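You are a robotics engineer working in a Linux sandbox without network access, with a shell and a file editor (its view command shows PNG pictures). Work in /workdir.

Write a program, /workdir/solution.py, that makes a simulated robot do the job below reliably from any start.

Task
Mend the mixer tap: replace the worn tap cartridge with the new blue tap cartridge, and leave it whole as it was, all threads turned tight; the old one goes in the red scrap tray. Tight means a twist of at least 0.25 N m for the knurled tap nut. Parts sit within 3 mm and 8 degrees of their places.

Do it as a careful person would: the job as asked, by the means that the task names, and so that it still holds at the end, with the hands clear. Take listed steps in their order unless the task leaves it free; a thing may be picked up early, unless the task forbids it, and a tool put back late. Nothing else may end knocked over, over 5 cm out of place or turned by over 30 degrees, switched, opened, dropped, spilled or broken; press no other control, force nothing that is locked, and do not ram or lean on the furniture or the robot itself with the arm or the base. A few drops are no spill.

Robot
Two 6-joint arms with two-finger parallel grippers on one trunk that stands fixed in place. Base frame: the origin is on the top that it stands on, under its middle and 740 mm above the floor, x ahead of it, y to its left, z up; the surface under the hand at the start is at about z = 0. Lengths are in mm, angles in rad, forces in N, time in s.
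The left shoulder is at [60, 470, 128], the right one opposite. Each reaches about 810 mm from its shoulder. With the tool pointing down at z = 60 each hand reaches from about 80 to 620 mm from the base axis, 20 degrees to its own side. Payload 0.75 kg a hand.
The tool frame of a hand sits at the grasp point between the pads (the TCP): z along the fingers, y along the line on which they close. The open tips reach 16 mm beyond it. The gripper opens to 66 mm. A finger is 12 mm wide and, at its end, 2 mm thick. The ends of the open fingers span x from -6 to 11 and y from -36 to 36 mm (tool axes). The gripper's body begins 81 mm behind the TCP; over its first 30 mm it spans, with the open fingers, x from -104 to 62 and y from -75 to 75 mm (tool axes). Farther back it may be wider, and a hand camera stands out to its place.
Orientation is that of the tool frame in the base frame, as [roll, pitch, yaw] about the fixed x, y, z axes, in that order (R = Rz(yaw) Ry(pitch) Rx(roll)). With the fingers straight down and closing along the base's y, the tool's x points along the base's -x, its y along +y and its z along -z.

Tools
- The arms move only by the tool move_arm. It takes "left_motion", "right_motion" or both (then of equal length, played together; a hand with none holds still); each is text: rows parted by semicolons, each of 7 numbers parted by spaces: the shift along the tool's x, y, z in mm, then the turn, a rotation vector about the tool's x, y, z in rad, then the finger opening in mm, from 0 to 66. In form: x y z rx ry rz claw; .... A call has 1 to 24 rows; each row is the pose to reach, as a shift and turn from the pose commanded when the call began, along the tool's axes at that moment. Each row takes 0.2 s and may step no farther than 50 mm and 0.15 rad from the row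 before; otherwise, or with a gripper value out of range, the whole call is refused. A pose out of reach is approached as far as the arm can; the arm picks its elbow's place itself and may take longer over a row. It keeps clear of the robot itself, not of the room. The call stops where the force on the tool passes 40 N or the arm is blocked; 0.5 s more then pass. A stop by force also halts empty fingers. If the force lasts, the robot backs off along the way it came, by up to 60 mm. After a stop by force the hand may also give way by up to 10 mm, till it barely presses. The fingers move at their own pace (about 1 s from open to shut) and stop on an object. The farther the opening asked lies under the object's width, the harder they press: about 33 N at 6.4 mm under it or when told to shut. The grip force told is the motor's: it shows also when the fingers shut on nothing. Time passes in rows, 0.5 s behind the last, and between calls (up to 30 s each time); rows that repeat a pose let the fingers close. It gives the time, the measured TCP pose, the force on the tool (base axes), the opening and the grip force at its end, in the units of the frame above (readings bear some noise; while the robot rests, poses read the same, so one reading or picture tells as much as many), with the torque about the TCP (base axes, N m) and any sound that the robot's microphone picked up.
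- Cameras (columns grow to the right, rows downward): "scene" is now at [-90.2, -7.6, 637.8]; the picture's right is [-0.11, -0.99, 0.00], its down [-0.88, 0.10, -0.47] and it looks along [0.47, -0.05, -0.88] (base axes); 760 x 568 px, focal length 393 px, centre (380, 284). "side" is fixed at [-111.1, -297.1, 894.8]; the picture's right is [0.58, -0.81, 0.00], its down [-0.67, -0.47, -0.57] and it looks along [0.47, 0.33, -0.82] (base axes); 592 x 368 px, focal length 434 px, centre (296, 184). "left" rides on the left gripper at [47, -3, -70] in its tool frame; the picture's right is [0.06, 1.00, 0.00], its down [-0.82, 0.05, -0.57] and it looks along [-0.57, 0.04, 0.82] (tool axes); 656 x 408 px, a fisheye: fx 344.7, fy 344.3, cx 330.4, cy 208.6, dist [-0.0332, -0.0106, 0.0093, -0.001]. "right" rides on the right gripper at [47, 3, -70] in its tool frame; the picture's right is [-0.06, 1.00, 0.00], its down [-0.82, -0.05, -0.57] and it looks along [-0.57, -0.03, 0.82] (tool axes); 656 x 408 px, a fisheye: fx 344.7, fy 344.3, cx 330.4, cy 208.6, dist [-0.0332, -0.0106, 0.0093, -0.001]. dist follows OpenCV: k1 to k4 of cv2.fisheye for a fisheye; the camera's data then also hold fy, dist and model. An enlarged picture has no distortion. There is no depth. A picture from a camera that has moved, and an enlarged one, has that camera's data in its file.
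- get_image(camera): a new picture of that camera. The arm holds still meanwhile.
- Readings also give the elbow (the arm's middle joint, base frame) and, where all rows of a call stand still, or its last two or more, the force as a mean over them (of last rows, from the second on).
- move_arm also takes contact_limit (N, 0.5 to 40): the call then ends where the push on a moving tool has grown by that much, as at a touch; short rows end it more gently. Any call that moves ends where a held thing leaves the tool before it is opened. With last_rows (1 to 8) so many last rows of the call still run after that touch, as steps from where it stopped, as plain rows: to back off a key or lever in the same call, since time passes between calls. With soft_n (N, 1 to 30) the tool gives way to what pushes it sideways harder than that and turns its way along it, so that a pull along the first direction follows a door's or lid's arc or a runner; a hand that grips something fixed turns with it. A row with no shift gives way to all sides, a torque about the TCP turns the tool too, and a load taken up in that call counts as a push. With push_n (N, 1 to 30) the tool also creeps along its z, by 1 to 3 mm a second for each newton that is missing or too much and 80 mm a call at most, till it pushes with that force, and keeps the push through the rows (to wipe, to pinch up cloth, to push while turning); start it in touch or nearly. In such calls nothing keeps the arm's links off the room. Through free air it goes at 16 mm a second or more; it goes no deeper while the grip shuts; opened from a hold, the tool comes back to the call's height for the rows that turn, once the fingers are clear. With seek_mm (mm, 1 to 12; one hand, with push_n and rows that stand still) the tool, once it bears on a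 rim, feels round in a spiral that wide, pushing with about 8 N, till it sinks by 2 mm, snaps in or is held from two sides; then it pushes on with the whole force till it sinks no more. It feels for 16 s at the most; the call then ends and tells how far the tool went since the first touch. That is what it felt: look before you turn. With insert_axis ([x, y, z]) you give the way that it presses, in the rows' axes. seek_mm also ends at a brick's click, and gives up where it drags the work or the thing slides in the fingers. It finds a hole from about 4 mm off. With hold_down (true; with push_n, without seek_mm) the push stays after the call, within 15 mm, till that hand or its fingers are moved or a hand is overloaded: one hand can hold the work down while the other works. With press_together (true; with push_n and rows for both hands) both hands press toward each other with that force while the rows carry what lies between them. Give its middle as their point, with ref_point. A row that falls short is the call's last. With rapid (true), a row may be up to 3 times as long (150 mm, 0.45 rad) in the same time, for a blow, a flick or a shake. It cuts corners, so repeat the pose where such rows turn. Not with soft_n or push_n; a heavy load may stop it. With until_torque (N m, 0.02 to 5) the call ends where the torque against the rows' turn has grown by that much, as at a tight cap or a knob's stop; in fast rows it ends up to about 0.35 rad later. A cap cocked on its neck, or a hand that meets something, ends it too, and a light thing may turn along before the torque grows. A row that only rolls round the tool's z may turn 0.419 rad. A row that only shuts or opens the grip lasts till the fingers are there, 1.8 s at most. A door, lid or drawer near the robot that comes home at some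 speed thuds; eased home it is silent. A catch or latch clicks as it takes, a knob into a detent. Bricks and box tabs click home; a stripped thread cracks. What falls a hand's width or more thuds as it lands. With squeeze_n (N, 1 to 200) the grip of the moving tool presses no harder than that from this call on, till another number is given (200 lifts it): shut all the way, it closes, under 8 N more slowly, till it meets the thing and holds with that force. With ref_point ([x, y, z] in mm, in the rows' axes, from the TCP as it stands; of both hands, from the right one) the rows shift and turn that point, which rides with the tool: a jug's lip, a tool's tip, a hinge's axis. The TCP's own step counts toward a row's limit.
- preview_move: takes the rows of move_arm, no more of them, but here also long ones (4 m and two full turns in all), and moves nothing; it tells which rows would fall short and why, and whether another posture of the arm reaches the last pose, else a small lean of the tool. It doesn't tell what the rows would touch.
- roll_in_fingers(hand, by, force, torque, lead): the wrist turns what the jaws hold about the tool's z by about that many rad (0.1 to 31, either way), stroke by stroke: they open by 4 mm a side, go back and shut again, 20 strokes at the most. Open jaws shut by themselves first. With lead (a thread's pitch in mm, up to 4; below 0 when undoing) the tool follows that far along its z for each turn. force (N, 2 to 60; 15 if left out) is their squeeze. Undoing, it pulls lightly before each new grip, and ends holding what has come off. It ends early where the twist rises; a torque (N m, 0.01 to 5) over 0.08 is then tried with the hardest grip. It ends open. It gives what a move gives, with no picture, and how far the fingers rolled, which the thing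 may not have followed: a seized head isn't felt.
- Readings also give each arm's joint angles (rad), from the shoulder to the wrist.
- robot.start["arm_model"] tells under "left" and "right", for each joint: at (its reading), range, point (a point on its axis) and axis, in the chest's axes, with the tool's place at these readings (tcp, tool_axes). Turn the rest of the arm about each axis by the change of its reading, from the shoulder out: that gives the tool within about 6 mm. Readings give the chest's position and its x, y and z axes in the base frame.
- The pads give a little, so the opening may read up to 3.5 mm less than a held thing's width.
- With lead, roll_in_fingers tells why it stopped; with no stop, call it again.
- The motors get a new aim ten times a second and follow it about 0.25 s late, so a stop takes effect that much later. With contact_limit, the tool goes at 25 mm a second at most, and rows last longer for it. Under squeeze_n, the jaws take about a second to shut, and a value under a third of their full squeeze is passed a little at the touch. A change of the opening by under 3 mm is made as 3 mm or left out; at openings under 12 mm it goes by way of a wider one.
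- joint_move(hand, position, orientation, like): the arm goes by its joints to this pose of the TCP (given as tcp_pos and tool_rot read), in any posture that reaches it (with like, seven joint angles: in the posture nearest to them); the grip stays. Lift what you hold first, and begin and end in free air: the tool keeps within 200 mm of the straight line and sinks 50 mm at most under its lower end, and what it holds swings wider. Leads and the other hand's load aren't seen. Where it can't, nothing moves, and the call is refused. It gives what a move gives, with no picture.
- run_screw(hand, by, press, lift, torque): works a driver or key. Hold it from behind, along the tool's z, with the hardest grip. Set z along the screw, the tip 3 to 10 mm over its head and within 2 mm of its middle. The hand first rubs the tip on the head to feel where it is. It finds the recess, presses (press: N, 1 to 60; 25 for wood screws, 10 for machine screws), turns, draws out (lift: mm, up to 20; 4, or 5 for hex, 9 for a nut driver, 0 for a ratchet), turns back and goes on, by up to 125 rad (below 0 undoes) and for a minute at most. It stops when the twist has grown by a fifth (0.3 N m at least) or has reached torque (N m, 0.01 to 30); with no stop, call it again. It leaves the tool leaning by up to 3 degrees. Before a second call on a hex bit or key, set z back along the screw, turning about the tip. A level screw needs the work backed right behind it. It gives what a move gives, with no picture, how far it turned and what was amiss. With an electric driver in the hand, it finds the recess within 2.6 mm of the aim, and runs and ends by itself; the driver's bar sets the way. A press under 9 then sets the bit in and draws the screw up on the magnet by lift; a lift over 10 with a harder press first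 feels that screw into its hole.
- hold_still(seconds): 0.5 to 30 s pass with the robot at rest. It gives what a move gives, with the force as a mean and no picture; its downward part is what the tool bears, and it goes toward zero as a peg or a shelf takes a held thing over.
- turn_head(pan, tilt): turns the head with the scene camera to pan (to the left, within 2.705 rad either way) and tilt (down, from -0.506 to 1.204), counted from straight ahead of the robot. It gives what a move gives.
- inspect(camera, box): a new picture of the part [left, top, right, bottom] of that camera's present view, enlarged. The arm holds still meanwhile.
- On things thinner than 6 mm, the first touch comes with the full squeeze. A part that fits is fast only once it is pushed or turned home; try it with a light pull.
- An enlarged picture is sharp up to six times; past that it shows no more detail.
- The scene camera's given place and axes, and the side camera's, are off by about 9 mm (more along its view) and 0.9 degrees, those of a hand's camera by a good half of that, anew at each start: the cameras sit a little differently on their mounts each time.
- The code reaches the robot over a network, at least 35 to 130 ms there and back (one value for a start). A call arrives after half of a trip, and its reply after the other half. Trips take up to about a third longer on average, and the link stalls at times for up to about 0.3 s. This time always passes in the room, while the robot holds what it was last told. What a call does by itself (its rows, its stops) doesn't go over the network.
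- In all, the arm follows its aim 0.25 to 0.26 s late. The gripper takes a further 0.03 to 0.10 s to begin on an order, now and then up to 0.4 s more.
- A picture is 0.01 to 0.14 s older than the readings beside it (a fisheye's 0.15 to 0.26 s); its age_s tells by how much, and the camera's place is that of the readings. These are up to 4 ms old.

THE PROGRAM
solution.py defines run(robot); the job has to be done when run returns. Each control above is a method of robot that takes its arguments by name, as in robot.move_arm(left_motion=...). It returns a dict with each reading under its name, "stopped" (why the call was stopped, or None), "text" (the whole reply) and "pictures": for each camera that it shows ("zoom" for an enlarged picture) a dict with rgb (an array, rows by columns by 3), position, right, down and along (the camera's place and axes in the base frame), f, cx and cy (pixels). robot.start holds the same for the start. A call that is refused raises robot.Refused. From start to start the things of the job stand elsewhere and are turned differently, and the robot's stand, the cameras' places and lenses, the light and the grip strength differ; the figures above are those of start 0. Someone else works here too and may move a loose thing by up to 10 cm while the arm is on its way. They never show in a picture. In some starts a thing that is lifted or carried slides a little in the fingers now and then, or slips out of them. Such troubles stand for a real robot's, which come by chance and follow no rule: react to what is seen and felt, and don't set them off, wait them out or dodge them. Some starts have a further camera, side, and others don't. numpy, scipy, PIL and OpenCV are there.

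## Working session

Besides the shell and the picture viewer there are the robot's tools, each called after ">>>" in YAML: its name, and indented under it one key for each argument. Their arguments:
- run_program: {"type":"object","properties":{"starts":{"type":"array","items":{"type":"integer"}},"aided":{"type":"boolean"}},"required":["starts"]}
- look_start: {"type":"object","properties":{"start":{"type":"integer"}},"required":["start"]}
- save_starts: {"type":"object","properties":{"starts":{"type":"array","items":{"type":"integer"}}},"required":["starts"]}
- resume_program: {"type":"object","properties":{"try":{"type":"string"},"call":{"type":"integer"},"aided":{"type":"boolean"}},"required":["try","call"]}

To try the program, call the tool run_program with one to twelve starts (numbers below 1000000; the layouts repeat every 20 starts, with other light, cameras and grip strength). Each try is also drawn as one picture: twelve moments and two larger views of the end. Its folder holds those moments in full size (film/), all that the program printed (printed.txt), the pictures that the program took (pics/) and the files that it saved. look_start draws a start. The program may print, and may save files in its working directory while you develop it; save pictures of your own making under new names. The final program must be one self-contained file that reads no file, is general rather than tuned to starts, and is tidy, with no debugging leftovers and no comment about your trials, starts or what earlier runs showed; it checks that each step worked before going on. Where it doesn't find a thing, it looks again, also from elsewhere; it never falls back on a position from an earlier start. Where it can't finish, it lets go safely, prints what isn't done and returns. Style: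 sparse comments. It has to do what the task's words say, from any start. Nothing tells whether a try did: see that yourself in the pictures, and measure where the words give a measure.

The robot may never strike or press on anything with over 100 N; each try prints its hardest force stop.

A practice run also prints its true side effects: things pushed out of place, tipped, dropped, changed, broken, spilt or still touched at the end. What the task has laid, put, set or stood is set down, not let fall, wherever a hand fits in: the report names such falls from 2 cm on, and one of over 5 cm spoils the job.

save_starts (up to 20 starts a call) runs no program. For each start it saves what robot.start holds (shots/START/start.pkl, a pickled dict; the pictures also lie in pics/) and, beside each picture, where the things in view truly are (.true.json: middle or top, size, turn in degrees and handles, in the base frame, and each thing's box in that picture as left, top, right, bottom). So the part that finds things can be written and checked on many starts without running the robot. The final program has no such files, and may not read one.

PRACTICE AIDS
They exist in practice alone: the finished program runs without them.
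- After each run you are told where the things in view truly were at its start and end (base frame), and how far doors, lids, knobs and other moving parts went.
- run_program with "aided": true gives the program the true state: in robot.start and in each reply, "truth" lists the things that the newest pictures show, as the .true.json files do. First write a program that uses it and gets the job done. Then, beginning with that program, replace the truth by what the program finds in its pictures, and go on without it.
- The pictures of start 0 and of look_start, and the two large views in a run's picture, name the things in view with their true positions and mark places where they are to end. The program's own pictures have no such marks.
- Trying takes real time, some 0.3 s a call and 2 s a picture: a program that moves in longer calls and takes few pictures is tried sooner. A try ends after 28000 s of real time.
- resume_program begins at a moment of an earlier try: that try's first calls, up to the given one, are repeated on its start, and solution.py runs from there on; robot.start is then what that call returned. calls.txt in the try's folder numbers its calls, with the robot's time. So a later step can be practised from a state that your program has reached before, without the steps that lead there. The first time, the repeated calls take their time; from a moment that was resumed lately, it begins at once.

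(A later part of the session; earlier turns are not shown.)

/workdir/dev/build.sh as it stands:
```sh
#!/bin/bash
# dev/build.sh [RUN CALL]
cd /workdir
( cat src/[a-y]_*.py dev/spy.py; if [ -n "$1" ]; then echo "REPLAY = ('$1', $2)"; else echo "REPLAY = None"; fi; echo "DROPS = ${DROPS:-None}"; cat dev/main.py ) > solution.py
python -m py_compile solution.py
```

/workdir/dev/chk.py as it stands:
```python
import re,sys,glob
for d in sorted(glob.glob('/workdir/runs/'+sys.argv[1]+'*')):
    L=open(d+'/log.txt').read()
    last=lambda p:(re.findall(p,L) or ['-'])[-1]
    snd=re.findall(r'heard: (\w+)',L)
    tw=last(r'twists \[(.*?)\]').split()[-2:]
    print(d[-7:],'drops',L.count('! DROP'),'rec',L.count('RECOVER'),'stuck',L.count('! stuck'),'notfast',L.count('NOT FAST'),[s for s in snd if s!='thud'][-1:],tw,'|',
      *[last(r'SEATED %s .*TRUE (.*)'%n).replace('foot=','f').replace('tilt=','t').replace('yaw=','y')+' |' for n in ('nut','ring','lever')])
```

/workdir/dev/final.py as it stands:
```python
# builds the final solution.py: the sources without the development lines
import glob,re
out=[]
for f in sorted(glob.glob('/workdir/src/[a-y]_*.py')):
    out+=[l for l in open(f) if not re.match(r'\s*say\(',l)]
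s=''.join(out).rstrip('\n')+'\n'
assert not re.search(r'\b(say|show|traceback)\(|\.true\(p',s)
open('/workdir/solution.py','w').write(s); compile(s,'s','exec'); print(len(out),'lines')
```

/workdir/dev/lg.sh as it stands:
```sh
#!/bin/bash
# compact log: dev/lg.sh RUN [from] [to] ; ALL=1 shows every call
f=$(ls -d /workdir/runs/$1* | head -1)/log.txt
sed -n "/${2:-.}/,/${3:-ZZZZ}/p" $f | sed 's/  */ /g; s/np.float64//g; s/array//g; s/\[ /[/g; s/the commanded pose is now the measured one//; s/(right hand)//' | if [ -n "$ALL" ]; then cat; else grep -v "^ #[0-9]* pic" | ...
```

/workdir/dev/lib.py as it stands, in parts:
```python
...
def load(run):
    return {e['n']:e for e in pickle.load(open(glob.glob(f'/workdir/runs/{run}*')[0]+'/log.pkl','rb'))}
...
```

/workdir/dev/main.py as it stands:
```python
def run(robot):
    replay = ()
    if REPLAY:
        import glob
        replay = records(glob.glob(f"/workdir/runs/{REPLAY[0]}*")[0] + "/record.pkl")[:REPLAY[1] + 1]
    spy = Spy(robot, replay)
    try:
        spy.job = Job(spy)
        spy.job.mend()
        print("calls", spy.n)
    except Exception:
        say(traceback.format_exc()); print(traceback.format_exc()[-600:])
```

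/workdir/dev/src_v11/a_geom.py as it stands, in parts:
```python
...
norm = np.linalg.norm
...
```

```bash
cd /workdir && sed -n '270,334p' runs/037_start88/log.txt | sed 's/  */ /g' | grep -v " pic " | cut -c1-200; grep -n "down \[" runs/037_start88/log.txt | head -4
```

```text
search nut [ 217.59 -191.4 20. ] 0.02 0.00 0.00 0.00 [226.1 -218.3 0.0 | 0.0 0.0 0.0] TRUE c=-85 -112 14 foot=0 yaw=-79 tilt=0
search nut [ 221.36 -245.28 20. ] 0.02 0.00 0.00 0.00 [225.1 -224.6 0.0 | 0.0 0.0 0.0] TRUE c=-85 -112 14 foot=0 yaw=-79 tilt=0
search nut [ -83.07 -113.52 20. ] 0.02 0.76 0.22 0.20 [-84.8 -112.3 0.0 | 0.0 0.0 0.0] TRUE c=-85 -112 14 foot=0 yaw=-79 tilt=0
 #219 t=288.5 r turn_head {'pan': -0.25, 'tilt': 1.1} p=[286.4, -418.3, 301.1] w=64.0 g=0.1 F=[-0.9, -0.7, -0.9] T=[0.0, -0.1, 0.02] 
 preview 10 right hand would fall short: row 7, 8, 9, 10 (row 7: joint 6 at its end (1 is at the shoulder); short by 15.0 mm and 1.344 rad; another posture of the arm reaches the last pose)
 preview 10 right hand would fall short: row 7, 8, 9, 10 (row 7: joint 6 at its end (1 is at the shoulder); short by 13.0 mm and 1.344 rad; another posture of the arm reaches the last pose)
 grasp right [0.0 0.0 0.0 | 0.0 0.0 0.0] 0 0 65.0
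 #222 t=293.1 r 18 [144.66 147.54 93.91 0.06 -0.04 -2.14 65. ] p=[133.7, -286.7, 204.1] w=64.0 g=0.1 F=[0.8, 0.2, 1.6] T=[-0.16, -0.02, -0.01] 
 #223 t=297.3 r 18 [-223.82 55.25 67.75 0.03 0.04 -2.26 65. ] p=[-37.8, -144.3, 116.6] w=64.0 g=0.1 F=[2.2, -4.8, -0.7] T=[0.18, -0.01, 0.04] 
 #224 t=299.1 r 6 [ 13.7 -34.65 35.55 0. 0. -0.35 65. ] p=[-66.4, -119.8, 83.5] w=64.0 g=0.1 F=[0.4, 1.4, 1.9] T=[-0.15, -0.03, -0.02] 
 #225 t=299.8 r 1 [-0.08 -4.73 -0.26 0.01 0. -0. 65. ] p=[-69.4, -120.6, 82.5] w=64.0 g=0.1 F=[0.3, 0.0, 2.7] T=[-0.16, -0.12, 0.0] 
 on table nut [-87.0 -107.2 0.3 | 0.5 1.0 -90.0] 0.73 TRUE c=-85 -112 14 foot=0 yaw=-79 tilt=0
 #227 t=301.2 r 2 [ 6.5 -5.62 18.49 0.02 -0.01 -0. 65. ] p=[-75.8, -116.4, 63.1] w=64.0 g=0.0 F=[0.9, -0.7, 1.4] T=[-0.13, -0.11, -0.02] 
 #228 t=301.9 r 1 [ 1.24 1. 6.62 0. -0. 0. 65. ] p=[-75.4, -115.6, 57.1] w=64.0 g=0.1 F=[-0.2, -0.5, 2.1] T=[-0.13, -0.09, 0.02] 
 #229 t=302.7 r 1 [ 0.43 0.61 4.56 0. 0. 0. 65. ] p=[-74.9, -114.1, 52.4] w=64.0 g=0.0 F=[-1.2, -0.4, 1.8] T=[-0.18, -0.1, 0.03] 
 #230 t=303.5 r 1 [-1.19 -0.01 1.88 -0.01 -0. -0.01 65. ] p=[-73.5, -115.2, 50.3] w=64.0 g=0.1 F=[-0.6, 1.2, 1.7] T=[-0.18, -0.04, -0.07] 
 on table nut [-85.3 -106.5 -0.2 | 0.6 1.4 -90.0] 0.72 TRUE c=-85 -112 14 foot=0 yaw=-79 tilt=0
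 #232 t=304.8 r 2 [ 0.73 -0.7 16.54 0. -0.01 -0.01 65. ] p=[-74.0, -114.9, 34.0] w=64.0 g=0.1 F=[-1.0, 0.5, 2.4] T=[-0.13, -0.03, -0.05] 
 #233 t=305.6 r 1 [ 0.12 -0.09 7.22 0.01 0. -0. 65. ] p=[-74.2, -114.5, 26.7] w=64.0 g=0.0 F=[-0.3, -0.3, 2.1] T=[-0.16, -0.08, -0.01] 
 #234 t=306.4 r 1 [-0.59 0.13 3.95 0. -0. 0.01 65. ] p=[-74.9, -115.5, 23.4] w=64.0 g=0.0 F=[-0.1, 0.1, 2.9] T=[-0.14, -0.16, 0.0] 
 #235 t=307.2 r 1 [ 0.21 0.96 2.64 -0. 0. 0. 65. ] p=[-73.4, -115.7, 20.7] w=64.0 g=0.1 F=[0.6, 1.2, 2.4] T=[-0.16, -0.07, 0.01] 
 on table nut [-84.8 -105.8 -0.6 | 0.3 1.5 -90.0] 0.85 TRUE c=-85 -112 14 foot=0 yaw=-79 tilt=0
 #237 t=308.3 r 1 [ 1.17 0.11 1.17 -0.01 -0. -0. 65. ] p=[-73.4, -115.8, 18.3] w=64.0 g=0.0 F=[-0.3, -1.6, 2.6] T=[-0.16, -0.09, -0.01] 
 #238 t=309.0 r 1 [ 1.21 0.13 -0.08 -0.01 0. -0. 65. ] p=[-71.8, -114.9, 18.5] w=64.0 g=0.1 F=[1.3, -2.1, 2.0] T=[-0.1, -0.04, -0.03] 
 #239 t=309.8 r 1 [ 0.5 -1.59 -0.07 0. 0. -0. 65. ] p=[-71.9, -115.4, 16.5] w=64.0 g=0.1 F=[1.6, -3.6, 1.6] T=[-0.11, 0.0, -0.02] 
 #240 t=310.6 r 1 [ 0.94 -1.16 -3.15 0. 0. -0. 65. ] p=[-72.8, -115.5, 16.8] w=64.0 g=0.0 F=[0.1, -2.4, 0.4] T=[-0.01, -0.08, 0.0] 
 #241 t=311.3 r 1 [ 0.99 -0.49 -0. 0. 0. 0. 65. ] p=[-73.2, -115.5, 16.9] w=64.0 g=0.0 F=[0.9, -2.3, -0.8] T=[0.02, -0.06, 0.01] 
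 #242 t=312.5 r 2 [ 0. 0. 0. 0. 0. 0. 39.] p=[-73.8, -114.5, 17.4] w=49.0 g=23.7 F=[0.5, -0.5, 0.5] T=[-0.15, -0.08, -0.01] 
 #243 t=314.3 r 6 [ -0.86 2.28 -29.85 -0. 0. 0.01 39. ] p=[-73.7, -115.2, 39.8] w=49.0 g=23.8 F=[-0.8, -0.3, -5.2] T=[0.18, 0.02, 0.04] 
 in hand nut [-0.3 -0.1 3.0 | 0.1 0.2 0.0] 0.81 at [-337.0 -56.4 22.7 | 0.4 2.3 -89.7] TRUE c=-336 -63 36 foot=22 yaw=-79 tilt=1 [0.81]
 spot [28.0 -196.0 0.0 | 0.0 0.0 0.0] 244.96246674927625
 #246 t=319.4 r 18 [-43.95 45.62 -18.72 0.01 0.01 1.99 39. ] p=[-26.6, -150.0, 67.1] w=49.0 g=23.6 F=[-2.1, 5.6, -2.1] T=[-0.13, -0.05, -0.01] 
 #247 t=323.6 r 18 [ 65.4 23.94 -13.74 0. -0.01 2.21 39. ] p=[27.2, -190.3, 86.3] w=49.0 g=23.3 F=[-1.4, 5.7, -0.8] T=[0.02, 0.04, -0.05] 
 #248 t=325.6 r 8 [ -1.37 -12.66 43.86 -0. 0.01 0.51 39. ] p=[39.4, -197.2, 79.0] w=49.3 g=24.1 F=[0.2, -1.3, -1.5] T=[0.17, 0.05, -0.03] stopped in row 8 (right hand): the force on the tool passed it
! travel 1]
stops so far: 1, the hardest at 47 N
stopped in row 8 (right hand): the force on the tool passed its limit at 47 N (the readings are from after the stop); the commanded pose is now the measured one
 #249 t=329.8 r 18 [44.6 38.96 14.21 0.04 0.05 -2.11 39. ] p=[-6.8, -165.0, 61.8] w=49.0 g=23.4 F=[1.0, -4.7, -1.1] T=[0.11, -0.01, 0.03] 
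 #250 t=334.9 r 23 [-77.64 20.91 -6.08 -0.02 -0. -2.6 39. ] p=[-71.1, -116.1, 62.9] w=49.0 g=24.0 F=[2.3, -4.0, -1.0] T=[0.17, 0.07, -0.04] 
 #251 t=339.2 r 18 [-42.41 45.24 -35.17 0.02 0. 1.92 39. ] p=[-25.9, -149.3, 99.3] w=49.0 g=23.8 F=[-1.0, 5.0, -1.5] T=[-0.08, -0.07, 0.04] 
 #252 t=343.4 r 18 [ 62.58 27.72 -11.99 0. -0.02 2.21 39. ] p=[27.4, -188.6, 116.9] w=49.0 g=23.3 F=[-0.9, 4.3, -1.9] T=[0.16, 0.02, 0.04] 
 #253 t=345.9 r 10 [ 1.67 -12.09 82.35 -0.01 0.01 0.58 39. ] p=[36.3, -198.2, 44.6] w=47.9 g=20.6 F=[-3.9, -0.4, 13.1] T=[-0.21, -0.07, 0.03] 
 in hand nut [-0.3 -0.1 3.0 | 0.1 0.2 0.0] 0.38 at [-229.1 -140.0 27.9 | 0.7 -1.0 0.3] TRUE c=-235 -146 42 foot=13 yaw=1 tilt=64 [0.25, 0.2, 0.2]
 #255 t=347.6 r 1 [-4.52 -5.99 7.87 0.02 -0.01 0. 39. ] p=[44.8, -206.0, 33.6] w=47.9 g=20.8 F=[-0.3, -0.1, 2.3] T=[-0.12, -0.02, -0.03] 
 #256 t=348.4 r 1 [ 2.92 2.97 3.32 -0.01 -0. -0.01 39. ] p=[44.1, -204.8, 31.0] w=47.9 g=20.7 F=[2.1, -4.0, 15.8] T=[-0.41, 0.09, -0.04] 
 #257 t=349.2 r 1 [ 2.57 1.71 4.76 -0. 0.01 0. 39. ] p=[43.1, -202.5, 30.5] w=47.9 g=21.3 F=[1.9, -9.2, 23.8] T=[-0.32, -0.03, 0.06] 
 #258 t=350.0 r 1 [ 2.08 -0.73 6.36 0.01 0.01 -0. 39. ] p=[43.3, -200.6, 22.4] w=47.9 g=21.2 F=[5.5, -0.7, 14.0] T=[-0.19, -0.02, -0.04] 
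 #259 t=351.5 r 5 [ 0. 0. 0. 0. 0. 0. 39.] {'push_n': 4, 'insert_axis': array([0.09, 0.02, 1. ])} p=[42.2, -201.0, 22.1] w=47.6 g=20.3 F=[0.9, 2.8, 3.5] T=[0.22, 0.0, -0.02] 
 down [28.9 -193.3 5.1 | 0.1 -0.2 -0.2] TRUE c=26 -198 28 foot=0 yaw=1 tilt=54
 #260 t=352.7 r 2 [ 0. 0. 0. 0. 0. 0. 65.] p=[40.1, -203.0, 21.0] w=64.8 g=0.0 F=[0.8, 1.5, 0.5] T=[-0.01, -0.03, 0.0] 
 #261 t=354.9 r 8 [ -6.24 0.15 -49.13 -0. -0.01 0.02 65. ] p=[43.3, -205.4, 65.1] w=64.8 g=0.0 F=[-1.0, 2.7, -1.2] T=[-0.12, 0.03, 0.01] 
SCRAP worn cartridge
 #262 t=358.7 r 16 [-241.28 117.22 -139.19 0.02 0.01 0.05 30. ] p=[257.4, -55.5, 218.6] w=29.7 g=0.1 F=[-2.1, -5.7, -1.8] T=[-0.2, 0.0, -0.01] 
 #263 t=359.4 r 1 [-1.89 1.69 6.26 0.01 -0. -0. 30. ] p=[259.0, -52.9, 214.9] w=29.7 g=0.1 F=[-0.2, -0.5, 1.5] T=[-0.15, 0.0, -0.05] 
105:   down [244.5 -219.1 0.1 | 0.0 -0.1 0.3] TRUE c=211 -219 7 foot=-13 yaw=1 tilt=11
140:   down [100.7 -127.9 -0.1 | 0.0 -0.2 -0.1] TRUE c=101 -131 31 foot=0 yaw=0 tilt=0
211:   down [101.2 -215.5 -0.5 | -0.3 -0.3 -0.2] TRUE c=104 -219 5 foot=0 yaw=30 tilt=0
329:   down [28.9 -193.3 5.1 | 0.1 -0.2 -0.2] TRUE c=26 -198 28 foot=0 yaw=1 tilt=54
```

View /workdir/runs/037_start88/film.png

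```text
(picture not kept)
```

```bash
cd /workdir && cat > dev/x15.py <<'E'
# when did loose things move while no hand was near
import sys,pickle,glob,numpy as np
for d in sorted(sum([glob.glob('/workdir/runs/'+a+'*') for a in sys.argv[1:]],[])):
    last={}; out=[]
    try: f=open(d+'/record.pkl','rb')
    except Exception: continue
    n=0; near={}
    while True:
        try: e=pickle.load(f)
        except Exception: break
        r=e.get('reply',e)
        if 'right_tcp_pos' not in r: continue
        hands=[np.array(r[s+'_tcp_pos']) for s in ('left','right')]
        for k,(c,t0) in last.items(): near[k]=min(near.get(k,999),*[np.linalg.norm(h-c) for h in hands])
        for t in r.get('truth') or []:
            if 'centre' not in t: continue
            c=np.array(t['centre']); k=t['name']
            if k in last and np.linalg.norm(c-last[k][0])>12 and near[k]>60 and last[k][0][2]<60:
                out.append(f"{k} {last[k][0].round()}@{last[k][1]:.0f}->{c.round()}@{r['time']:.0f} near {near[k]:.0f} tilt {t['tilt']:.0f}")
            last[k]=(c,r['time']); near[k]=min(np.linalg.norm(h-c) for h in hands)
    print(d[-11:],'; '.join(out))
E
python dev/x15.py 037 035
```

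```text
35_start201 
35_start213 
35_start219 
35_start225 
35_start230 
35_start261 
35_start263 
35_start269 
35_start275 
35_start294 
035_start50 
035_start68 
037_start70 
037_start73 
037_start80 
037_start81 
037_start82 
037_start83 
037_start84 
037_start85 hot limit ring [  68. -145.    5.]@395->[ 129. -172.    5.]@396 near 87 tilt 0
037_start86 
037_start87 
037_start88 chrome dome [ 101. -131.   31.]@267->[ -15. -163.   31.]@271 near 175 tilt 0; hot limit ring [ 113. -217.    5.]@346->[ 127. -209.    5.]@348 near 75 tilt 0
037_start89 knurled tap nut [ 668. -898. -447.]@436->[-122. -865. -719.]@438 near 1086 tilt 20; knurled tap nut [-122. -865. -719.]@438->[-105. -855. -726.]@439 near 1243 tilt 0
```

```bash
cd /workdir && dev/build.sh && grep -n "^DROPS" solution.py; df -h /workdir | tail -1; du -sh runs | tail -1
```

```text
1655:DROPS = None
/dev/vda        252G   27G   55G  33% /
24G	runs
```

>>> run_program:
  starts: [90,91,92,93,94,95,96,97,98,99,100,101]
  aided: true

```text
start 90: the program ran to its end; ended at 610 s after 490 calls; force stops 1, the hardest at 40 N; side effects: none; picture: runs/038_start90/film.png
truly, at the start (base frame, mm): blue tap cartridge middle [117.0, -248.0, 40.0], turned 154.0 degrees; chrome dome middle [200.0, -100.0, 131.0], turned -90.0 degrees; mixer lever middle [166.0, -100.0, 178.0], turned -90.0 degrees; red scrap tray top [170.0, 230.0, 4.0], turned -90.0 degrees; mixer tap leaflet middle [422.0, -60.0, 133.0], turned -100.0 degrees; red scrap tray middle [170.0, 230.0, 13.0], turned -90.0 degrees
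truly, at the end (base frame, mm): blue tap cartridge middle [198.0, -100.0, 140.0], turned -90.0 degrees; chrome dome middle [200.0, -99.0, 131.0], turned -90.0 degrees; mixer lever middle [166.0, -100.0, 178.0], turned -90.0 degrees; worn tap cartridge middle [156.0, 241.0, 44.0], turned -89.0 degrees; red scrap tray top [170.0, 230.0, 4.0], turned -90.0 degrees; red scrap tray middle [170.0, 230.0, 13.0], turned -90.0 degrees; mixer tap leaflet middle [422.0, -60.0, 133.0], turned -100.0 degrees
The tap is mended and the worn cartridge is in the tray.
calls 490

start 91: the program ran to its end; ended at 546 s after 458 calls; force stops 0; side effects: none; picture: runs/038_start91/film.png
truly, at the start (base frame, mm): blue tap cartridge middle [324.0, -282.0, 40.0], turned 14.0 degrees; chrome dome middle [250.0, -50.0, 131.0], turned -90.0 degrees; mixer lever middle [216.0, -50.0, 178.0], turned -90.0 degrees; red scrap tray top [220.0, 280.0, 4.0], turned -90.0 degrees; mixer tap leaflet middle [529.0, 25.0, 133.0], turned -83.0 degrees; red scrap tray middle [220.0, 280.0, 13.0], turned -90.0 degrees
truly, at the end (base frame, mm): blue tap cartridge middle [248.0, -50.0, 140.0], turned -90.0 degrees; chrome dome middle [250.0, -50.0, 131.0], turned -89.0 degrees; mixer lever middle [216.0, -50.0, 178.0], turned -90.0 degrees; worn tap cartridge middle [209.0, 296.0, 44.0], turned -91.0 degrees; red scrap tray top [220.0, 280.0, 4.0], turned -90.0 degrees; red scrap tray middle [220.0, 280.0, 13.0], turned -90.0 degrees
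The tap is mended and the worn cartridge is in the tray.
calls 458

start 92: the program ran to its end; ended at 579 s after 480 calls; force stops 0; side effects: none; picture: runs/038_start92/film.png
truly, at the start (base frame, mm): blue tap cartridge middle [252.0, -271.0, 40.0], turned 23.0 degrees; chrome dome middle [250.0, -50.0, 131.0], turned -90.0 degrees; mixer lever middle [216.0, -50.0, 178.0], turned -90.0 degrees; red scrap tray top [220.0, 280.0, 4.0], turned -90.0 degrees; mixer tap leaflet middle [521.0, 1.0, 133.0], turned -101.0 degrees; red scrap tray middle [220.0, 280.0, 13.0], turned -90.0 degrees
truly, at the end (base frame, mm): blue tap cartridge middle [248.0, -49.0, 140.0], turned -90.0 degrees; chrome dome middle [251.0, -49.0, 131.0], turned -90.0 degrees; mixer lever middle [216.0, -50.0, 178.0], turned -90.0 degrees; worn tap cartridge middle [208.0, 297.0, 44.0], turned -90.0 degrees; red scrap tray top [220.0, 280.0, 4.0], turned -90.0 degrees; red scrap tray middle [220.0, 280.0, 13.0], turned -90.0 degrees
The tap is mended and the worn cartridge is in the tray.
calls 480

start 93: the program ran to its end; ended at 546 s after 458 calls; force stops 0; side effects: none; picture: runs/038_start93/film.png
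truly, at the start (base frame, mm): blue tap cartridge middle [237.0, -239.0, 40.0], turned 34.0 degrees; chrome dome middle [200.0, -100.0, 131.0], turned -90.0 degrees; mixer lever middle [165.0, -100.0, 178.0], turned -90.0 degrees; red scrap tray top [170.0, 230.0, 4.0], turned -90.0 degrees; mixer tap leaflet middle [440.0, 20.0, 133.0], turned -96.0 degrees; red scrap tray middle [170.0, 230.0, 13.0], turned -90.0 degrees
truly, at the end (base frame, mm): blue tap cartridge middle [198.0, -100.0, 140.0], turned -89.0 degrees; chrome dome middle [199.0, -101.0, 131.0], turned -90.0 degrees; mixer lever middle [165.0, -100.0, 178.0], turned -90.0 degrees; worn tap cartridge middle [157.0, 241.0, 44.0], turned -90.0 degrees; red scrap tray top [170.0, 230.0, 4.0], turned -90.0 degrees; red scrap tray middle [170.0, 230.0, 13.0], turned -90.0 degrees
The tap is mended and the worn cartridge is in the tray.
calls 458

start 94: the program ran to its end; ended at 610 s after 512 calls; force stops 0; side effects: none; picture: runs/038_start94/film.png
truly, at the start (base frame, mm): blue tap cartridge middle [196.0, -172.0, 40.0], turned 154.0 degrees; chrome dome middle [350.0, -150.0, 131.0], turned -90.0 degrees; mixer lever middle [315.0, -150.0, 178.0], turned -90.0 degrees; red scrap tray top [320.0, 180.0, 4.0], turned -90.0 degrees; mixer tap leaflet middle [571.0, -246.0, 133.0], turned -88.0 degrees; red scrap tray middle [320.0, 180.0, 13.0], turned -90.0 degrees
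truly, at the end (base frame, mm): blue tap cartridge middle [348.0, -150.0, 140.0], turned -90.0 degrees; chrome dome middle [350.0, -149.0, 131.0], turned -90.0 degrees; mixer lever middle [315.0, -150.0, 178.0], turned -90.0 degrees; worn tap cartridge middle [310.0, 198.0, 44.0], turned -89.0 degrees; red scrap tray top [320.0, 180.0, 4.0], turned -90.0 degrees; red scrap tray middle [320.0, 180.0, 13.0], turned -90.0 degrees; mixer tap leaflet middle [571.0, -246.0, 133.0], turned -88.0 degrees
The tap is mended and the worn cartridge is in the tray.
calls 512

start 95: the program ran to its end; ended at 546 s after 451 calls; force stops 0; side effects: none; picture: runs/038_start95/film.png
truly, at the start (base frame, mm): blue tap cartridge middle [188.0, -230.0, 40.0], turned 60.0 degrees; chrome dome middle [200.0, -100.0, 131.0], turned -90.0 degrees; mixer lever middle [165.0, -100.0, 178.0], turned -90.0 degrees; red scrap tray top [170.0, 230.0, 4.0], turned -90.0 degrees; mixer tap leaflet middle [465.0, -139.0, 133.0], turned -98.0 degrees; red scrap tray middle [170.0, 230.0, 13.0], turned -90.0 degrees
truly, at the end (base frame, mm): blue tap cartridge middle [198.0, -100.0, 140.0], turned -90.0 degrees; chrome dome middle [200.0, -101.0, 131.0], turned -90.0 degrees; mixer lever middle [165.0, -100.0, 178.0], turned -90.0 degrees; worn tap cartridge middle [155.0, 240.0, 44.0], turned -90.0 degrees; red scrap tray top [170.0, 230.0, 4.0], turned -90.0 degrees; red scrap tray middle [170.0, 230.0, 13.0], turned -90.0 degrees; mixer tap leaflet middle [465.0, -139.0, 133.0], turned -98.0 degrees
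The tap is mended and the worn cartridge is in the tray.
calls 451

start 96: the program ran to its end; ended at 566 s after 459 calls; force stops 0; side effects: none; picture: runs/038_start96/film.png
truly, at the start (base frame, mm): blue tap cartridge middle [110.0, -289.0, 40.0], turned -81.0 degrees; chrome dome middle [250.0, -50.0, 131.0], turned -90.0 degrees; mixer lever middle [216.0, -50.0, 178.0], turned -90.0 degrees; red scrap tray top [220.0, 280.0, 4.0], turned -90.0 degrees; mixer tap leaflet middle [470.0, -55.0, 133.0], turned -108.0 degrees; red scrap tray middle [220.0, 280.0, 13.0], turned -90.0 degrees
truly, at the end (base frame, mm): blue tap cartridge middle [248.0, -50.0, 140.0], turned -89.0 degrees; chrome dome middle [249.0, -51.0, 131.0], turned -90.0 degrees; mixer lever middle [216.0, -50.0, 178.0], turned -90.0 degrees; worn tap cartridge middle [210.0, 287.0, 44.0], turned -90.0 degrees; red scrap tray top [220.0, 280.0, 4.0], turned -90.0 degrees; red scrap tray middle [220.0, 280.0, 13.0], turned -90.0 degrees; mixer tap leaflet middle [470.0, -55.0, 133.0], turned -108.0 degrees
The tap is mended and the worn cartridge is in the tray.
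calls 459

start 97: the program ran to its end; ended at 561 s after 459 calls; force stops 0; side effects: none; picture: runs/038_start97/film.png
truly, at the start (base frame, mm): blue tap cartridge middle [221.0, -261.0, 40.0], turned -63.0 degrees; chrome dome middle [250.0, -50.0, 131.0], turned -90.0 degrees; mixer lever middle [216.0, -50.0, 178.0], turned -90.0 degrees; red scrap tray top [220.0, 280.0, 4.0], turned -90.0 degrees; mixer tap leaflet middle [483.0, -84.0, 133.0], turned -70.0 degrees; red scrap tray middle [220.0, 280.0, 13.0], turned -90.0 degrees
truly, at the end (base frame, mm): blue tap cartridge middle [248.0, -50.0, 140.0], turned -90.0 degrees; chrome dome middle [250.0, -51.0, 131.0], turned -90.0 degrees; mixer lever middle [216.0, -50.0, 178.0], turned -89.0 degrees; worn tap cartridge middle [207.0, 280.0, 44.0], turned -89.0 degrees; red scrap tray top [220.0, 280.0, 4.0], turned -90.0 degrees; red scrap tray middle [220.0, 280.0, 13.0], turned -90.0 degrees; mixer tap leaflet middle [483.0, -84.0, 133.0], turned -70.0 degrees
The tap is mended and the worn cartridge is in the tray.
calls 459

start 98: the program ran to its end; ended at 599 s after 487 calls; force stops 0; side effects: none; picture: runs/038_start98/film.png
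truly, at the start (base frame, mm): blue tap cartridge middle [243.0, -249.0, 40.0], turned 22.0 degrees; chrome dome middle [250.0, -50.0, 131.0], turned -90.0 degrees; mixer lever middle [216.0, -50.0, 178.0], turned -90.0 degrees; red scrap tray top [220.0, 280.0, 4.0], turned -90.0 degrees; mixer tap leaflet middle [548.0, -74.0, 133.0], turned -87.0 degrees; red scrap tray middle [220.0, 280.0, 13.0], turned -90.0 degrees
truly, at the end (base frame, mm): blue tap cartridge middle [248.0, -50.0, 140.0], turned -89.0 degrees; chrome dome middle [250.0, -50.0, 131.0], turned -90.0 degrees; mixer lever middle [216.0, -50.0, 178.0], turned -90.0 degrees; worn tap cartridge middle [209.0, 287.0, 44.0], turned -91.0 degrees; red scrap tray top [220.0, 280.0, 4.0], turned -90.0 degrees; red scrap tray middle [220.0, 280.0, 13.0], turned -90.0 degrees
The tap is mended and the worn cartridge is in the tray.
calls 487

start 99: the program ran to its end; ended at 550 s after 465 calls; force stops 0; side effects: none; picture: runs/038_start99/film.png
truly, at the start (base frame, mm): blue tap cartridge middle [186.0, -234.0, 40.0], turned 33.0 degrees; chrome dome middle [250.0, -50.0, 131.0], turned -90.0 degrees; mixer lever middle [216.0, -50.0, 178.0], turned -90.0 degrees; red scrap tray top [220.0, 280.0, 4.0], turned -90.0 degrees; mixer tap leaflet middle [503.0, -92.0, 133.0], turned -84.0 degrees; red scrap tray middle [220.0, 280.0, 13.0], turned -90.0 degrees
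truly, at the end (base frame, mm): blue tap cartridge middle [248.0, -50.0, 140.0], turned -89.0 degrees; chrome dome middle [250.0, -49.0, 131.0], turned -90.0 degrees; mixer lever middle [216.0, -50.0, 178.0], turned -90.0 degrees; worn tap cartridge middle [210.0, 286.0, 44.0], turned -91.0 degrees; red scrap tray top [220.0, 280.0, 4.0], turned -90.0 degrees; red scrap tray middle [220.0, 280.0, 13.0], turned -90.0 degrees; mixer tap leaflet middle [503.0, -92.0, 133.0], turned -84.0 degrees
The tap is mended and the worn cartridge is in the tray.
calls 465

start 100: the program ran to its end; ended at 699 s after 539 calls; force stops 0; side effects: none; picture: runs/038_start100/film.png
truly, at the start (base frame, mm): blue tap cartridge middle [213.0, -172.0, 40.0], turned -172.0 degrees; chrome dome middle [350.0, -150.0, 131.0], turned -90.0 degrees; mixer lever middle [316.0, -150.0, 178.0], turned -90.0 degrees; red scrap tray top [320.0, 180.0, 4.0], turned -90.0 degrees; red scrap tray middle [320.0, 180.0, 13.0], turned -90.0 degrees
truly, at the end (base frame, mm): blue tap cartridge middle [348.0, -150.0, 140.0], turned -89.0 degrees; chrome dome middle [350.0, -149.0, 131.0], turned -92.0 degrees; mixer lever middle [316.0, -150.0, 178.0], turned -90.0 degrees; worn tap cartridge middle [309.0, 193.0, 44.0], turned -90.0 degrees; red scrap tray top [320.0, 180.0, 4.0], turned -90.0 degrees; red scrap tray middle [320.0, 180.0, 13.0], turned -90.0 degrees
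The tap is mended and the worn cartridge is in the tray.
calls 539

start 101: the program ran to its end; ended at 578 s after 500 calls; force stops 0; side effects: none; picture: runs/038_start101/film.png
truly, at the start (base frame, mm): blue tap cartridge middle [260.0, -246.0, 40.0], turned 42.0 degrees; chrome dome middle [300.0, -100.0, 131.0], turned -90.0 degrees; mixer lever middle [266.0, -100.0, 178.0], turned -90.0 degrees; red scrap tray top [270.0, 230.0, 4.0], turned -90.0 degrees; red scrap tray middle [270.0, 230.0, 13.0], turned -90.0 degrees; mixer tap leaflet middle [497.0, 7.0, 133.0], turned -94.0 degrees
truly, at the end (base frame, mm): blue tap cartridge middle [298.0, -100.0, 140.0], turned -89.0 degrees; chrome dome middle [300.0, -101.0, 131.0], turned -89.0 degrees; mixer lever middle [266.0, -100.0, 178.0], turned -89.0 degrees; worn tap cartridge middle [262.0, 235.0, 44.0], turned -89.0 degrees; red scrap tray top [270.0, 230.0, 4.0], turned -90.0 degrees; red scrap tray middle [270.0, 230.0, 13.0], turned -90.0 degrees
The tap is mended and the worn cartridge is in the tray.
calls 500
```

```bash
cd /workdir && python dev/chk.py 038 | cut -c1-200; n=$(grep -n "force on the tool passed" runs/038_start90/log.txt | head -1 | cut -d: -f1); sed -n "$((n-22)),$((n+14))p" runs/038_start90/log.txt | sed 's/  */ /g' | grep -v " pic " | cut -c1-200
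```

```text
tart100 drops 0 rec 0 stuck 3 notfast 0 ['snap'] ['0.41', '0.51'] | c=0 0 130 f117 y-74 t0 | c=1 1 148 f144 y0 t0 | c=-34 0 178 f167 y0 t0 |
tart101 drops 0 rec 0 stuck 1 notfast 0 ['snap'] ['0.3', '0.49'] | c=0 0 130 f117 y-79 t0 | c=1 0 148 f144 y0 t0 | c=-34 0 178 f167 y1 t0 |
start90 drops 0 rec 0 stuck 0 notfast 0 ['snap'] ['0.44', '0.49'] | c=0 0 130 f117 y-121 t0 | c=-1 1 148 f144 y-1 t0 | c=-34 0 178 f167 y0 t0 |
start91 drops 0 rec 0 stuck 0 notfast 0 ['snap'] ['0.4', '0.51'] | c=0 0 130 f117 y-103 t0 | c=0 0 148 f144 y0 t0 | c=-34 0 178 f167 y0 t0 |
start92 drops 0 rec 0 stuck 1 notfast 0 ['snap'] ['0.41', '0.47'] | c=0 0 130 f117 y-77 t0 | c=1 0 148 f144 y1 t0 | c=-34 0 178 f167 y0 t0 |
start93 drops 0 rec 0 stuck 0 notfast 0 ['snap'] ['0.42', '0.49'] | c=0 0 130 f117 y-106 t0 | c=0 0 148 f144 y1 t0 | c=-35 0 178 f167 y0 t0 |
start94 drops 0 rec 0 stuck 1 notfast 0 ['snap'] ['0.33', '0.46'] | c=0 0 130 f117 y-64 t0 | c=0 1 148 f144 y0 t0 | c=-35 0 178 f167 y0 t0 |
start95 drops 0 rec 0 stuck 0 notfast 0 ['snap'] ['0.44', '0.52'] | c=0 0 130 f117 y-88 t0 | c=0 0 148 f144 y0 t0 | c=-35 0 178 f167 y0 t0 |
start96 drops 0 rec 0 stuck 0 notfast 0 ['snap'] ['0.37', '0.45'] | c=0 0 130 f117 y-80 t0 | c=0 0 148 f144 y0 t0 | c=-34 0 178 f167 y0 t0 |
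start97 drops 0 rec 0 stuck 0 notfast 0 ['snap'] ['0.44', '0.49'] | c=0 0 130 f117 y-104 t0 | c=0 0 148 f144 y0 t0 | c=-34 0 178 f167 y1 t0 |
start98 drops 0 rec 0 stuck 1 notfast 0 ['snap'] ['0.44', '0.47'] | c=0 0 130 f117 y-85 t0 | c=1 1 148 f144 y0 t0 | c=-34 0 178 f167 y0 t0 |
start99 drops 0 rec 0 stuck 0 notfast 0 ['snap'] ['0.45', '0.54'] | c=0 0 130 f117 y-88 t0 | c=0 0 148 f144 y0 t0 | c=-34 0 178 f167 y0 t0 |
 #294 t=378.8 r 2 [-0.12 0.12 12.2 0.01 0.01 0. 39. ] p=[202.0, -103.8, 167.4] w=48.3 g=26.9 F=[0.0, 0.3, 1.9] T=[-0.16, 0.0, -0.01] 
 #295 t=379.6 r 1 [-0.29 0.88 8.09 0.01 0.01 0. 39. ] p=[201.2, -102.5, 159.3] w=48.3 g=26.9 F=[-0.4, 0.9, 1.1] T=[-0.14, -0.02, 0.0] 
 #296 t=380.4 r 1 [-1.05 -0.39 1.98 0. 0. -0. 39. ] p=[201.3, -103.0, 155.3] w=48.3 g=27.0 F=[-1.7, -3.2, -1.4] T=[0.11, -0.12, 0.01] 
 sight jump [0.42 0.15 0.08] tool [0.0 0.0 153.9 | 1.1 0.4 -0.1]
 in hand nut [0.1 0.0 2.1 | -0.5 0.1 -0.0] 0.67 at [-0.7 -0.1 136.0 | 0.6 0.5 -0.1] TRUE c=-1 0 150 foot=136 yaw=-84 tilt=1 [0.67]
 #298 t=381.6 r 1 [-0.6 -0.05 2.04 -0.01 -0.01 -0. 39. ] p=[202.1, -102.5, 151.8] w=48.3 g=27.0 F=[0.8, 2.6, 0.5] T=[-0.15, 0.09, 0.02] 
 #299 t=382.4 r 1 [ 0.26 -0.58 0.03 -0.01 -0.01 0. 39. ] p=[202.8, -102.4, 149.5] w=48.3 g=26.5 F=[1.7, 3.7, 1.3] T=[-0.1, 0.1, -0.02] 
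 #300 t=383.2 r 1 [ 0.98 -0.68 0.03 -0. -0. 0. 39. ] p=[203.0, -103.4, 147.5] w=48.3 g=26.8 F=[2.5, 6.5, 0.5] T=[-0.08, 0.11, 0.01] 
 #301 t=384.1 r 1 [ 1.23 0.26 -4.73 -0.01 -0. 0. 39. ] p=[201.9, -103.9, 148.5] w=48.3 g=27.1 F=[2.3, 2.8, -2.6] T=[0.17, 0.02, 0.0] 
 #302 t=384.9 r 1 [ 0.11 0.77 -3.76 -0.01 0. 0. 39. ] p=[201.0, -104.6, 151.7] w=48.3 g=26.3 F=[0.9, 1.4, -4.6] T=[0.12, 0.03, -0.04] 
 #303 t=385.8 r 1 [-0.85 1.51 -0.02 -0. 0. 0. 39. ] p=[201.2, -102.8, 154.6] w=48.3 g=26.3 F=[-0.5, 0.4, -1.5] T=[-0.01, -0.08, 0.0] 
 lined up [-0.6 0.4 18.4 | -0.2 -0.2 -0.1]
 #304 t=387.6 r 6 [ 0. 0. 0. 0. 0. 0. 39.] {'push_n': 6, 'insert_axis': array([-0.01, 0. , 1. ])} p=[202.2, -100.7, 145.4] w=48.3 g=26.9 F=[-0.3, 0.2, 1.7] T=[-0.14, 0.02, 0.02] 
 pressed [0.6 2.8 9.2 | -0.7 -1.4 -0.3] [-0.3 0.2 1.7]
 #305 t=389.4 r 6 [ 0. 0. 0. 0. 0. 0. 39.] {'push_n': 6, 'insert_axis': array([-0. , -0.02, 1. ])} p=[202.8, -101.6, 141.8] w=48.3 g=26.7 F=[-0.4, -2.5, 6.2] T=[-0.13, -0.02, -0.03] 
 pressed [1.2 2.0 5.6 | -0.7 -1.5 -0.4] [-0.4 -2.5 6.2]
 #306 t=391.2 r 6 [ 0. 0. 0. 0. 0. 0. 39.] {'push_n': 6, 'insert_axis': array([-0. , -0.02, 1. ])} p=[202.7, -101.7, 141.7] w=48.3 g=26.1 F=[-0.8, -1.9, 7.9] T=[-0.28, 0.04, 0.03] 
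 pressed [1.1 1.9 5.5 | -0.7 -1.5 -0.4] [-0.8 -1.9 7.9]
 sight jump [-0.43 -0.07 -0.06] tool [1.0 1.2 140.3 | -0.2 -1.5 -0.4]
 in hand nut [-0.4 -0.1 2.9 | -0.5 1.2 -0.0] 0.64 at [0.2 1.6 123.2 | -0.7 -0.3 -0.4] TRUE c=0 2 137 foot=123 yaw=-86 tilt=1 [0.64]
 #308 t=392.6 r 6 [ 0. 0. 0. 0. 0. 1.35 39. ] {'until_torque': 0.2} p=[202.4, -103.3, 139.6] w=47.9 g=26.2 F=[0.2, -0.1, -2.9] T=[0.05, -0.11, -0.06] stopped in row 2 (right hand): the force on the to
 turned 0.05 [0.7 -0.4 138.2 | -0.1 -1.0 -3.1] [ 0.05 -0.11 -0.06] stopped in row 2 (right hand): the force on the tool passed its limit at 40 N (the readings are from after the stop); the commanded p
 #309 t=393.4 r 1 [ 0. 0. 0. 0. 0. 0.03 39. ] p=[202.3, -103.6, 139.7] w=47.9 g=25.9 F=[-1.1, -1.0, -1.9] T=[0.13, -0.08, 0.01] 
 #310 t=394.2 r 1 [ 0. 0. 0. 0. 0. 0.03 39. ] p=[202.5, -103.3, 139.7] w=47.9 g=26.1 F=[1.1, 2.8, -0.3] T=[-0.17, 0.02, 0.0] 
 #311 t=395.0 r 1 [ 0. 0. 0. 0. 0. 0.03 39. ] p=[202.4, -103.7, 139.7] w=47.9 g=25.9 F=[-1.4, -1.5, -0.5] T=[0.1, -0.06, 0.01] 
 #312 t=395.8 r 1 [ 0. 0. 0. 0. 0. 0.03 39. ] p=[202.5, -103.3, 139.7] w=47.9 g=25.8 F=[1.4, 2.8, 0.5] T=[-0.11, -0.01, 0.07] 
 #313 t=396.6 r 1 [ 0. 0. 0. 0. 0. 0.03 39. ] p=[202.3, -103.7, 139.7] w=47.9 g=25.1 F=[-1.8, -1.0, -1.6] T=[0.11, -0.09, 0.03] 
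 #314 t=397.4 r 1 [ 0. 0. 0. 0. 0. 0.03 39. ] p=[202.4, -103.5, 139.8] w=47.9 g=26.0 F=[0.1, 1.2, 0.1] T=[-0.12, 0.0, 0.04] 
 #315 t=398.2 r 1 [ 0. 0. 0. 0. 0. 0.03 39. ] p=[202.5, -103.2, 139.8] w=47.9 g=26.2 F=[0.2, 1.6, -0.2] T=[-0.12, -0.03, 0.03] 
 #316 t=399.0 r 1 [ 0. 0. 0. 0. 0. 0.03 39. ] p=[202.3, -103.8, 139.8] w=47.9 g=25.7 F=[-1.5, -1.6, -2.3] T=[0.08, -0.08, 0.03] 
 #317 t=399.8 r 1 [ 0. 0. 0. 0. 0. 0.03 39. ] p=[202.4, -103.4, 139.7] w=47.9 g=25.1 F=[0.7, 1.8, -1.0] T=[-0.14, -0.02, 0.06] 
 #318 t=400.6 r 1 [ 0. 0. 0. 0. 0. 0.03 39. ] p=[202.4, -103.4, 139.7] w=47.9 g=25.8 F=[1.3, 3.1, 2.3] T=[-0.22, -0.01, 0.08] 
 #319 t=401.5 r 1 [ 0. 0. 0. 0. 0. 0.03 39. ] p=[202.4, -103.4, 139.7] w=47.9 g=25.9 F=[-0.7, -1.1, -3.7] T=[0.14, -0.18, 0.06] 
 #320 t=402.3 r 1 [ 0. 0. 0. 0. 0. 0.03 39. ] p=[202.4, -103.4, 139.7] w=47.9 g=25.5 F=[-0.1, -0.1, 0.3] T=[-0.05, -0.1, 0.06] 
 #321 t=403.1 r 1 [ 0. 0. 0. 0. 0. 0.03 39. ] p=[202.4, -103.5, 139.7] w=47.9 g=26.2 F=[-0.6, -2.6, -5.4] T=[0.27, -0.16, 0.03] 
```

```bash
cd /workdir && ls runs | cut -c1-3 | uniq -c | tr '\n' ' '; echo; timeout 550 python dev/x15.py 038 036 034 033 032 031 030 | grep -v "^.\{11\} $" | cut -c1-330
```

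```text
      1 002       1 003       3 004       1 005       1 006       1 007       1 008       1 009       1 010       1 011       2 012       1 013       1 014       6 015       6 016       1 017       6 018       6 019      12 020      10 021       8 022       1 023       1 024       1 025       1 026       1 027      12 028      12 029      12 035      12 036      12 037      12 038 
036_start72 chrome dome [ 215. -189.   31.]@331->[ 218. -212.   31.]@336 near 108 tilt 0; mixer lever [  97. -171.    7.]@331->[  82. -178.    7.]@336 near 101 tilt 11; chrome dome [ 218. -212.   31.]@416->[ 165. -178.   31.]@421 near 130 tilt 0
038_start99 hot limit ring [ 289. -305.    5.]@408->[ 242. -291.    5.]@412 near 77 tilt 0; hot limit ring [ 242. -291.    5.]@412->[ 227. -287.    5.]@413 near 86 tilt 0
```

```bash
cd /workdir && dev/lg.sh 038_start99 "PUT ON ring" "PUT ON dome" | cut -c1-190 | head -40
```

```text
PUT ON ring
 grasp right [0.0 0.0 0.0 | 0.0 0.0 0.0] 0 0 45.0
 on table ring [296.0 -329.6 13.8 | -0.0 -0.0 0.5] 0.0 TRUE c=227 -292 5 foot=0 yaw=-1 tilt=0
search ring [219.01 -284.63 20. ] 0.02 0.77 0.24 [227.8 -292.2 0.0 | 0.0 0.0 0.3] TRUE c=227 -292 5 foot=0 yaw=-1 tilt=0
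 grasp right [0.0 0.0 0.0 | 0.0 0.0 0.0] 0 0 45.0
 on table ring [218.8 -293.5 -1.2 | 0.0 -0.1 0.3] 0.72 TRUE c=227 -292 5 foot=0 yaw=-1 tilt=0
 on table ring [220.0 -293.1 -1.3 | 0.1 -0.1 0.3] 0.78 TRUE c=227 -292 5 foot=0 yaw=-1 tilt=0
 on table ring [219.3 -293.6 -1.0 | 0.3 -0.0 0.3] 0.83 TRUE c=227 -292 5 foot=0 yaw=-1 tilt=0
 in hand ring [0.5 -0.2 0.4 | -0.4 -0.1 0.0] 0.74 at [-34.9 -242.6 22.2 | 0.8 1.2 0.2] TRUE c=-27 -242 28 foot=24 yaw=0 tilt=1 [0.74]
 sight jump [0.11 -0.08 0.49] tool [0.8 -1.7 228.1 | -0.5 -0.5 0.1]
 in hand ring [0.4 -0.2 0.5 | -0.0 -0.1 -0.0] 0.7 at [-0.7 -1.8 211.5 | -0.5 -0.6 0.1] TRUE c=-1 -2 217 foot=213 yaw=0 tilt=1 [0.7]
 sight jump [-0.36 0.39 0.97] tool [1.6 0.6 180.1 | 0.0 -0.1 -0.1]
 in hand ring [0.1 -0.3 0.6 | 0.2 -0.2 -0.0] 0.84 at [-0.3 0.4 163.6 | 0.2 -0.3 -0.1] TRUE c=0 0 168 foot=164 yaw=0 tilt=1 [0.84]
 lined up [0.2 -0.2 13.8 | -0.1 -0.2 -0.1]
 pressed [0.1 -0.4 -0.3 | 0.0 -0.2 -0.1] [-0.4 1.8 8.9]
 pressed [0.1 -0.4 -0.3 | 0.0 -0.2 -0.1] [0.9 1. 8.3]
 sight jump [0.24 0.31 -0.42] tool [2.1 0.2 159.7 | -0.4 0.1 -0.3]
 in hand ring [0.2 -0.3 0.6 | 0.2 -0.1 -0.0] 0.72 at [0.4 -0.1 143.3 | -0.2 -0.1 -0.3] TRUE c=0 0 149 foot=144 yaw=0 tilt=1 [0.72]
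 fast ring
 sight jump [0.12 -0.43 -0.52] tool [1.6 0.1 210.6 | 0.1 0.5 0.2]
 SEATED ring [0.6 -0.1 -1.0 | -0.1 0.1 0.0] 0.74 TRUE c=0 0 148 foot=144 yaw=0 tilt=0
PUT ON dome
```

```bash
cd /workdir && python dev/final.py && (python -m pyflakes solution.py || true) 2>&1 | head; python - <<'E'
import ast,re,collections
s=open('/workdir/solution.py').read(); t=ast.parse(s)
# unused locals
for f in ast.walk(t):
    if isinstance(f,ast.FunctionDef):
        st=collections.Counter(); ld=collections.Counter()
        for n in ast.walk(f):
            if isinstance(n,ast.Name): (st if isinstance(n.ctx,ast.Store) else ld)[n.id]+=1
        for a in f.args.args: st[a.arg]+=1
        u=[k for k in st if not ld[k] and k not in('_','self')]
        if u: print('unused in',f.name,u)
names=[n.name for n in ast.walk(t) if isinstance(n,(ast.FunctionDef,ast.ClassDef))]+[x.id for n in t.body if isinstance(n,ast.Assign) for tt in n.targets for x in ast.walk(tt) if isinstance(x,ast.Name)]
for k in set(names):
    if len(re.findall(r'\b'+k+r'\b',s))<2: print('unused name',k)
for k in set(re.findall(r'self\.(\w+)',s)):
    if len(re.findall(r'\.'+k+r'\b',s))<2: print('attr once',k)
L=s.split('\n'); print(len(L),'lines; over 120:',sum(len(l)>120 for l in L),'over 130:',sum(len(l)>130 for l in L),'max',max(map(len,L)))
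print('comments',sum('#' in l for l in L),'docstrings',s.count('"""')//2)
E
awk 'length>120{print FILENAME":"FNR": "length}' src/*.py | grep -v XXXX | wc -l
```

```text
1548 lines
python3.13: No module named pyflakes
unused in blobs ['count', 'labels']
unused in sight ['before']
unused name run
attr once take_off
attr once prepare
attr once dome
attr once pick_up
attr once scrap
attr once unscrew
attr once put_on
attr once line_up
attr once spot_costs
attr once align
attr once tray_spot
attr once recover
attr once persist
attr once strip
attr once fetch
attr once find_tap
attr once tighten
attr once ring
1549 lines; over 120: 33 over 130: 15 max 151
comments 17 docstrings 73
38
```

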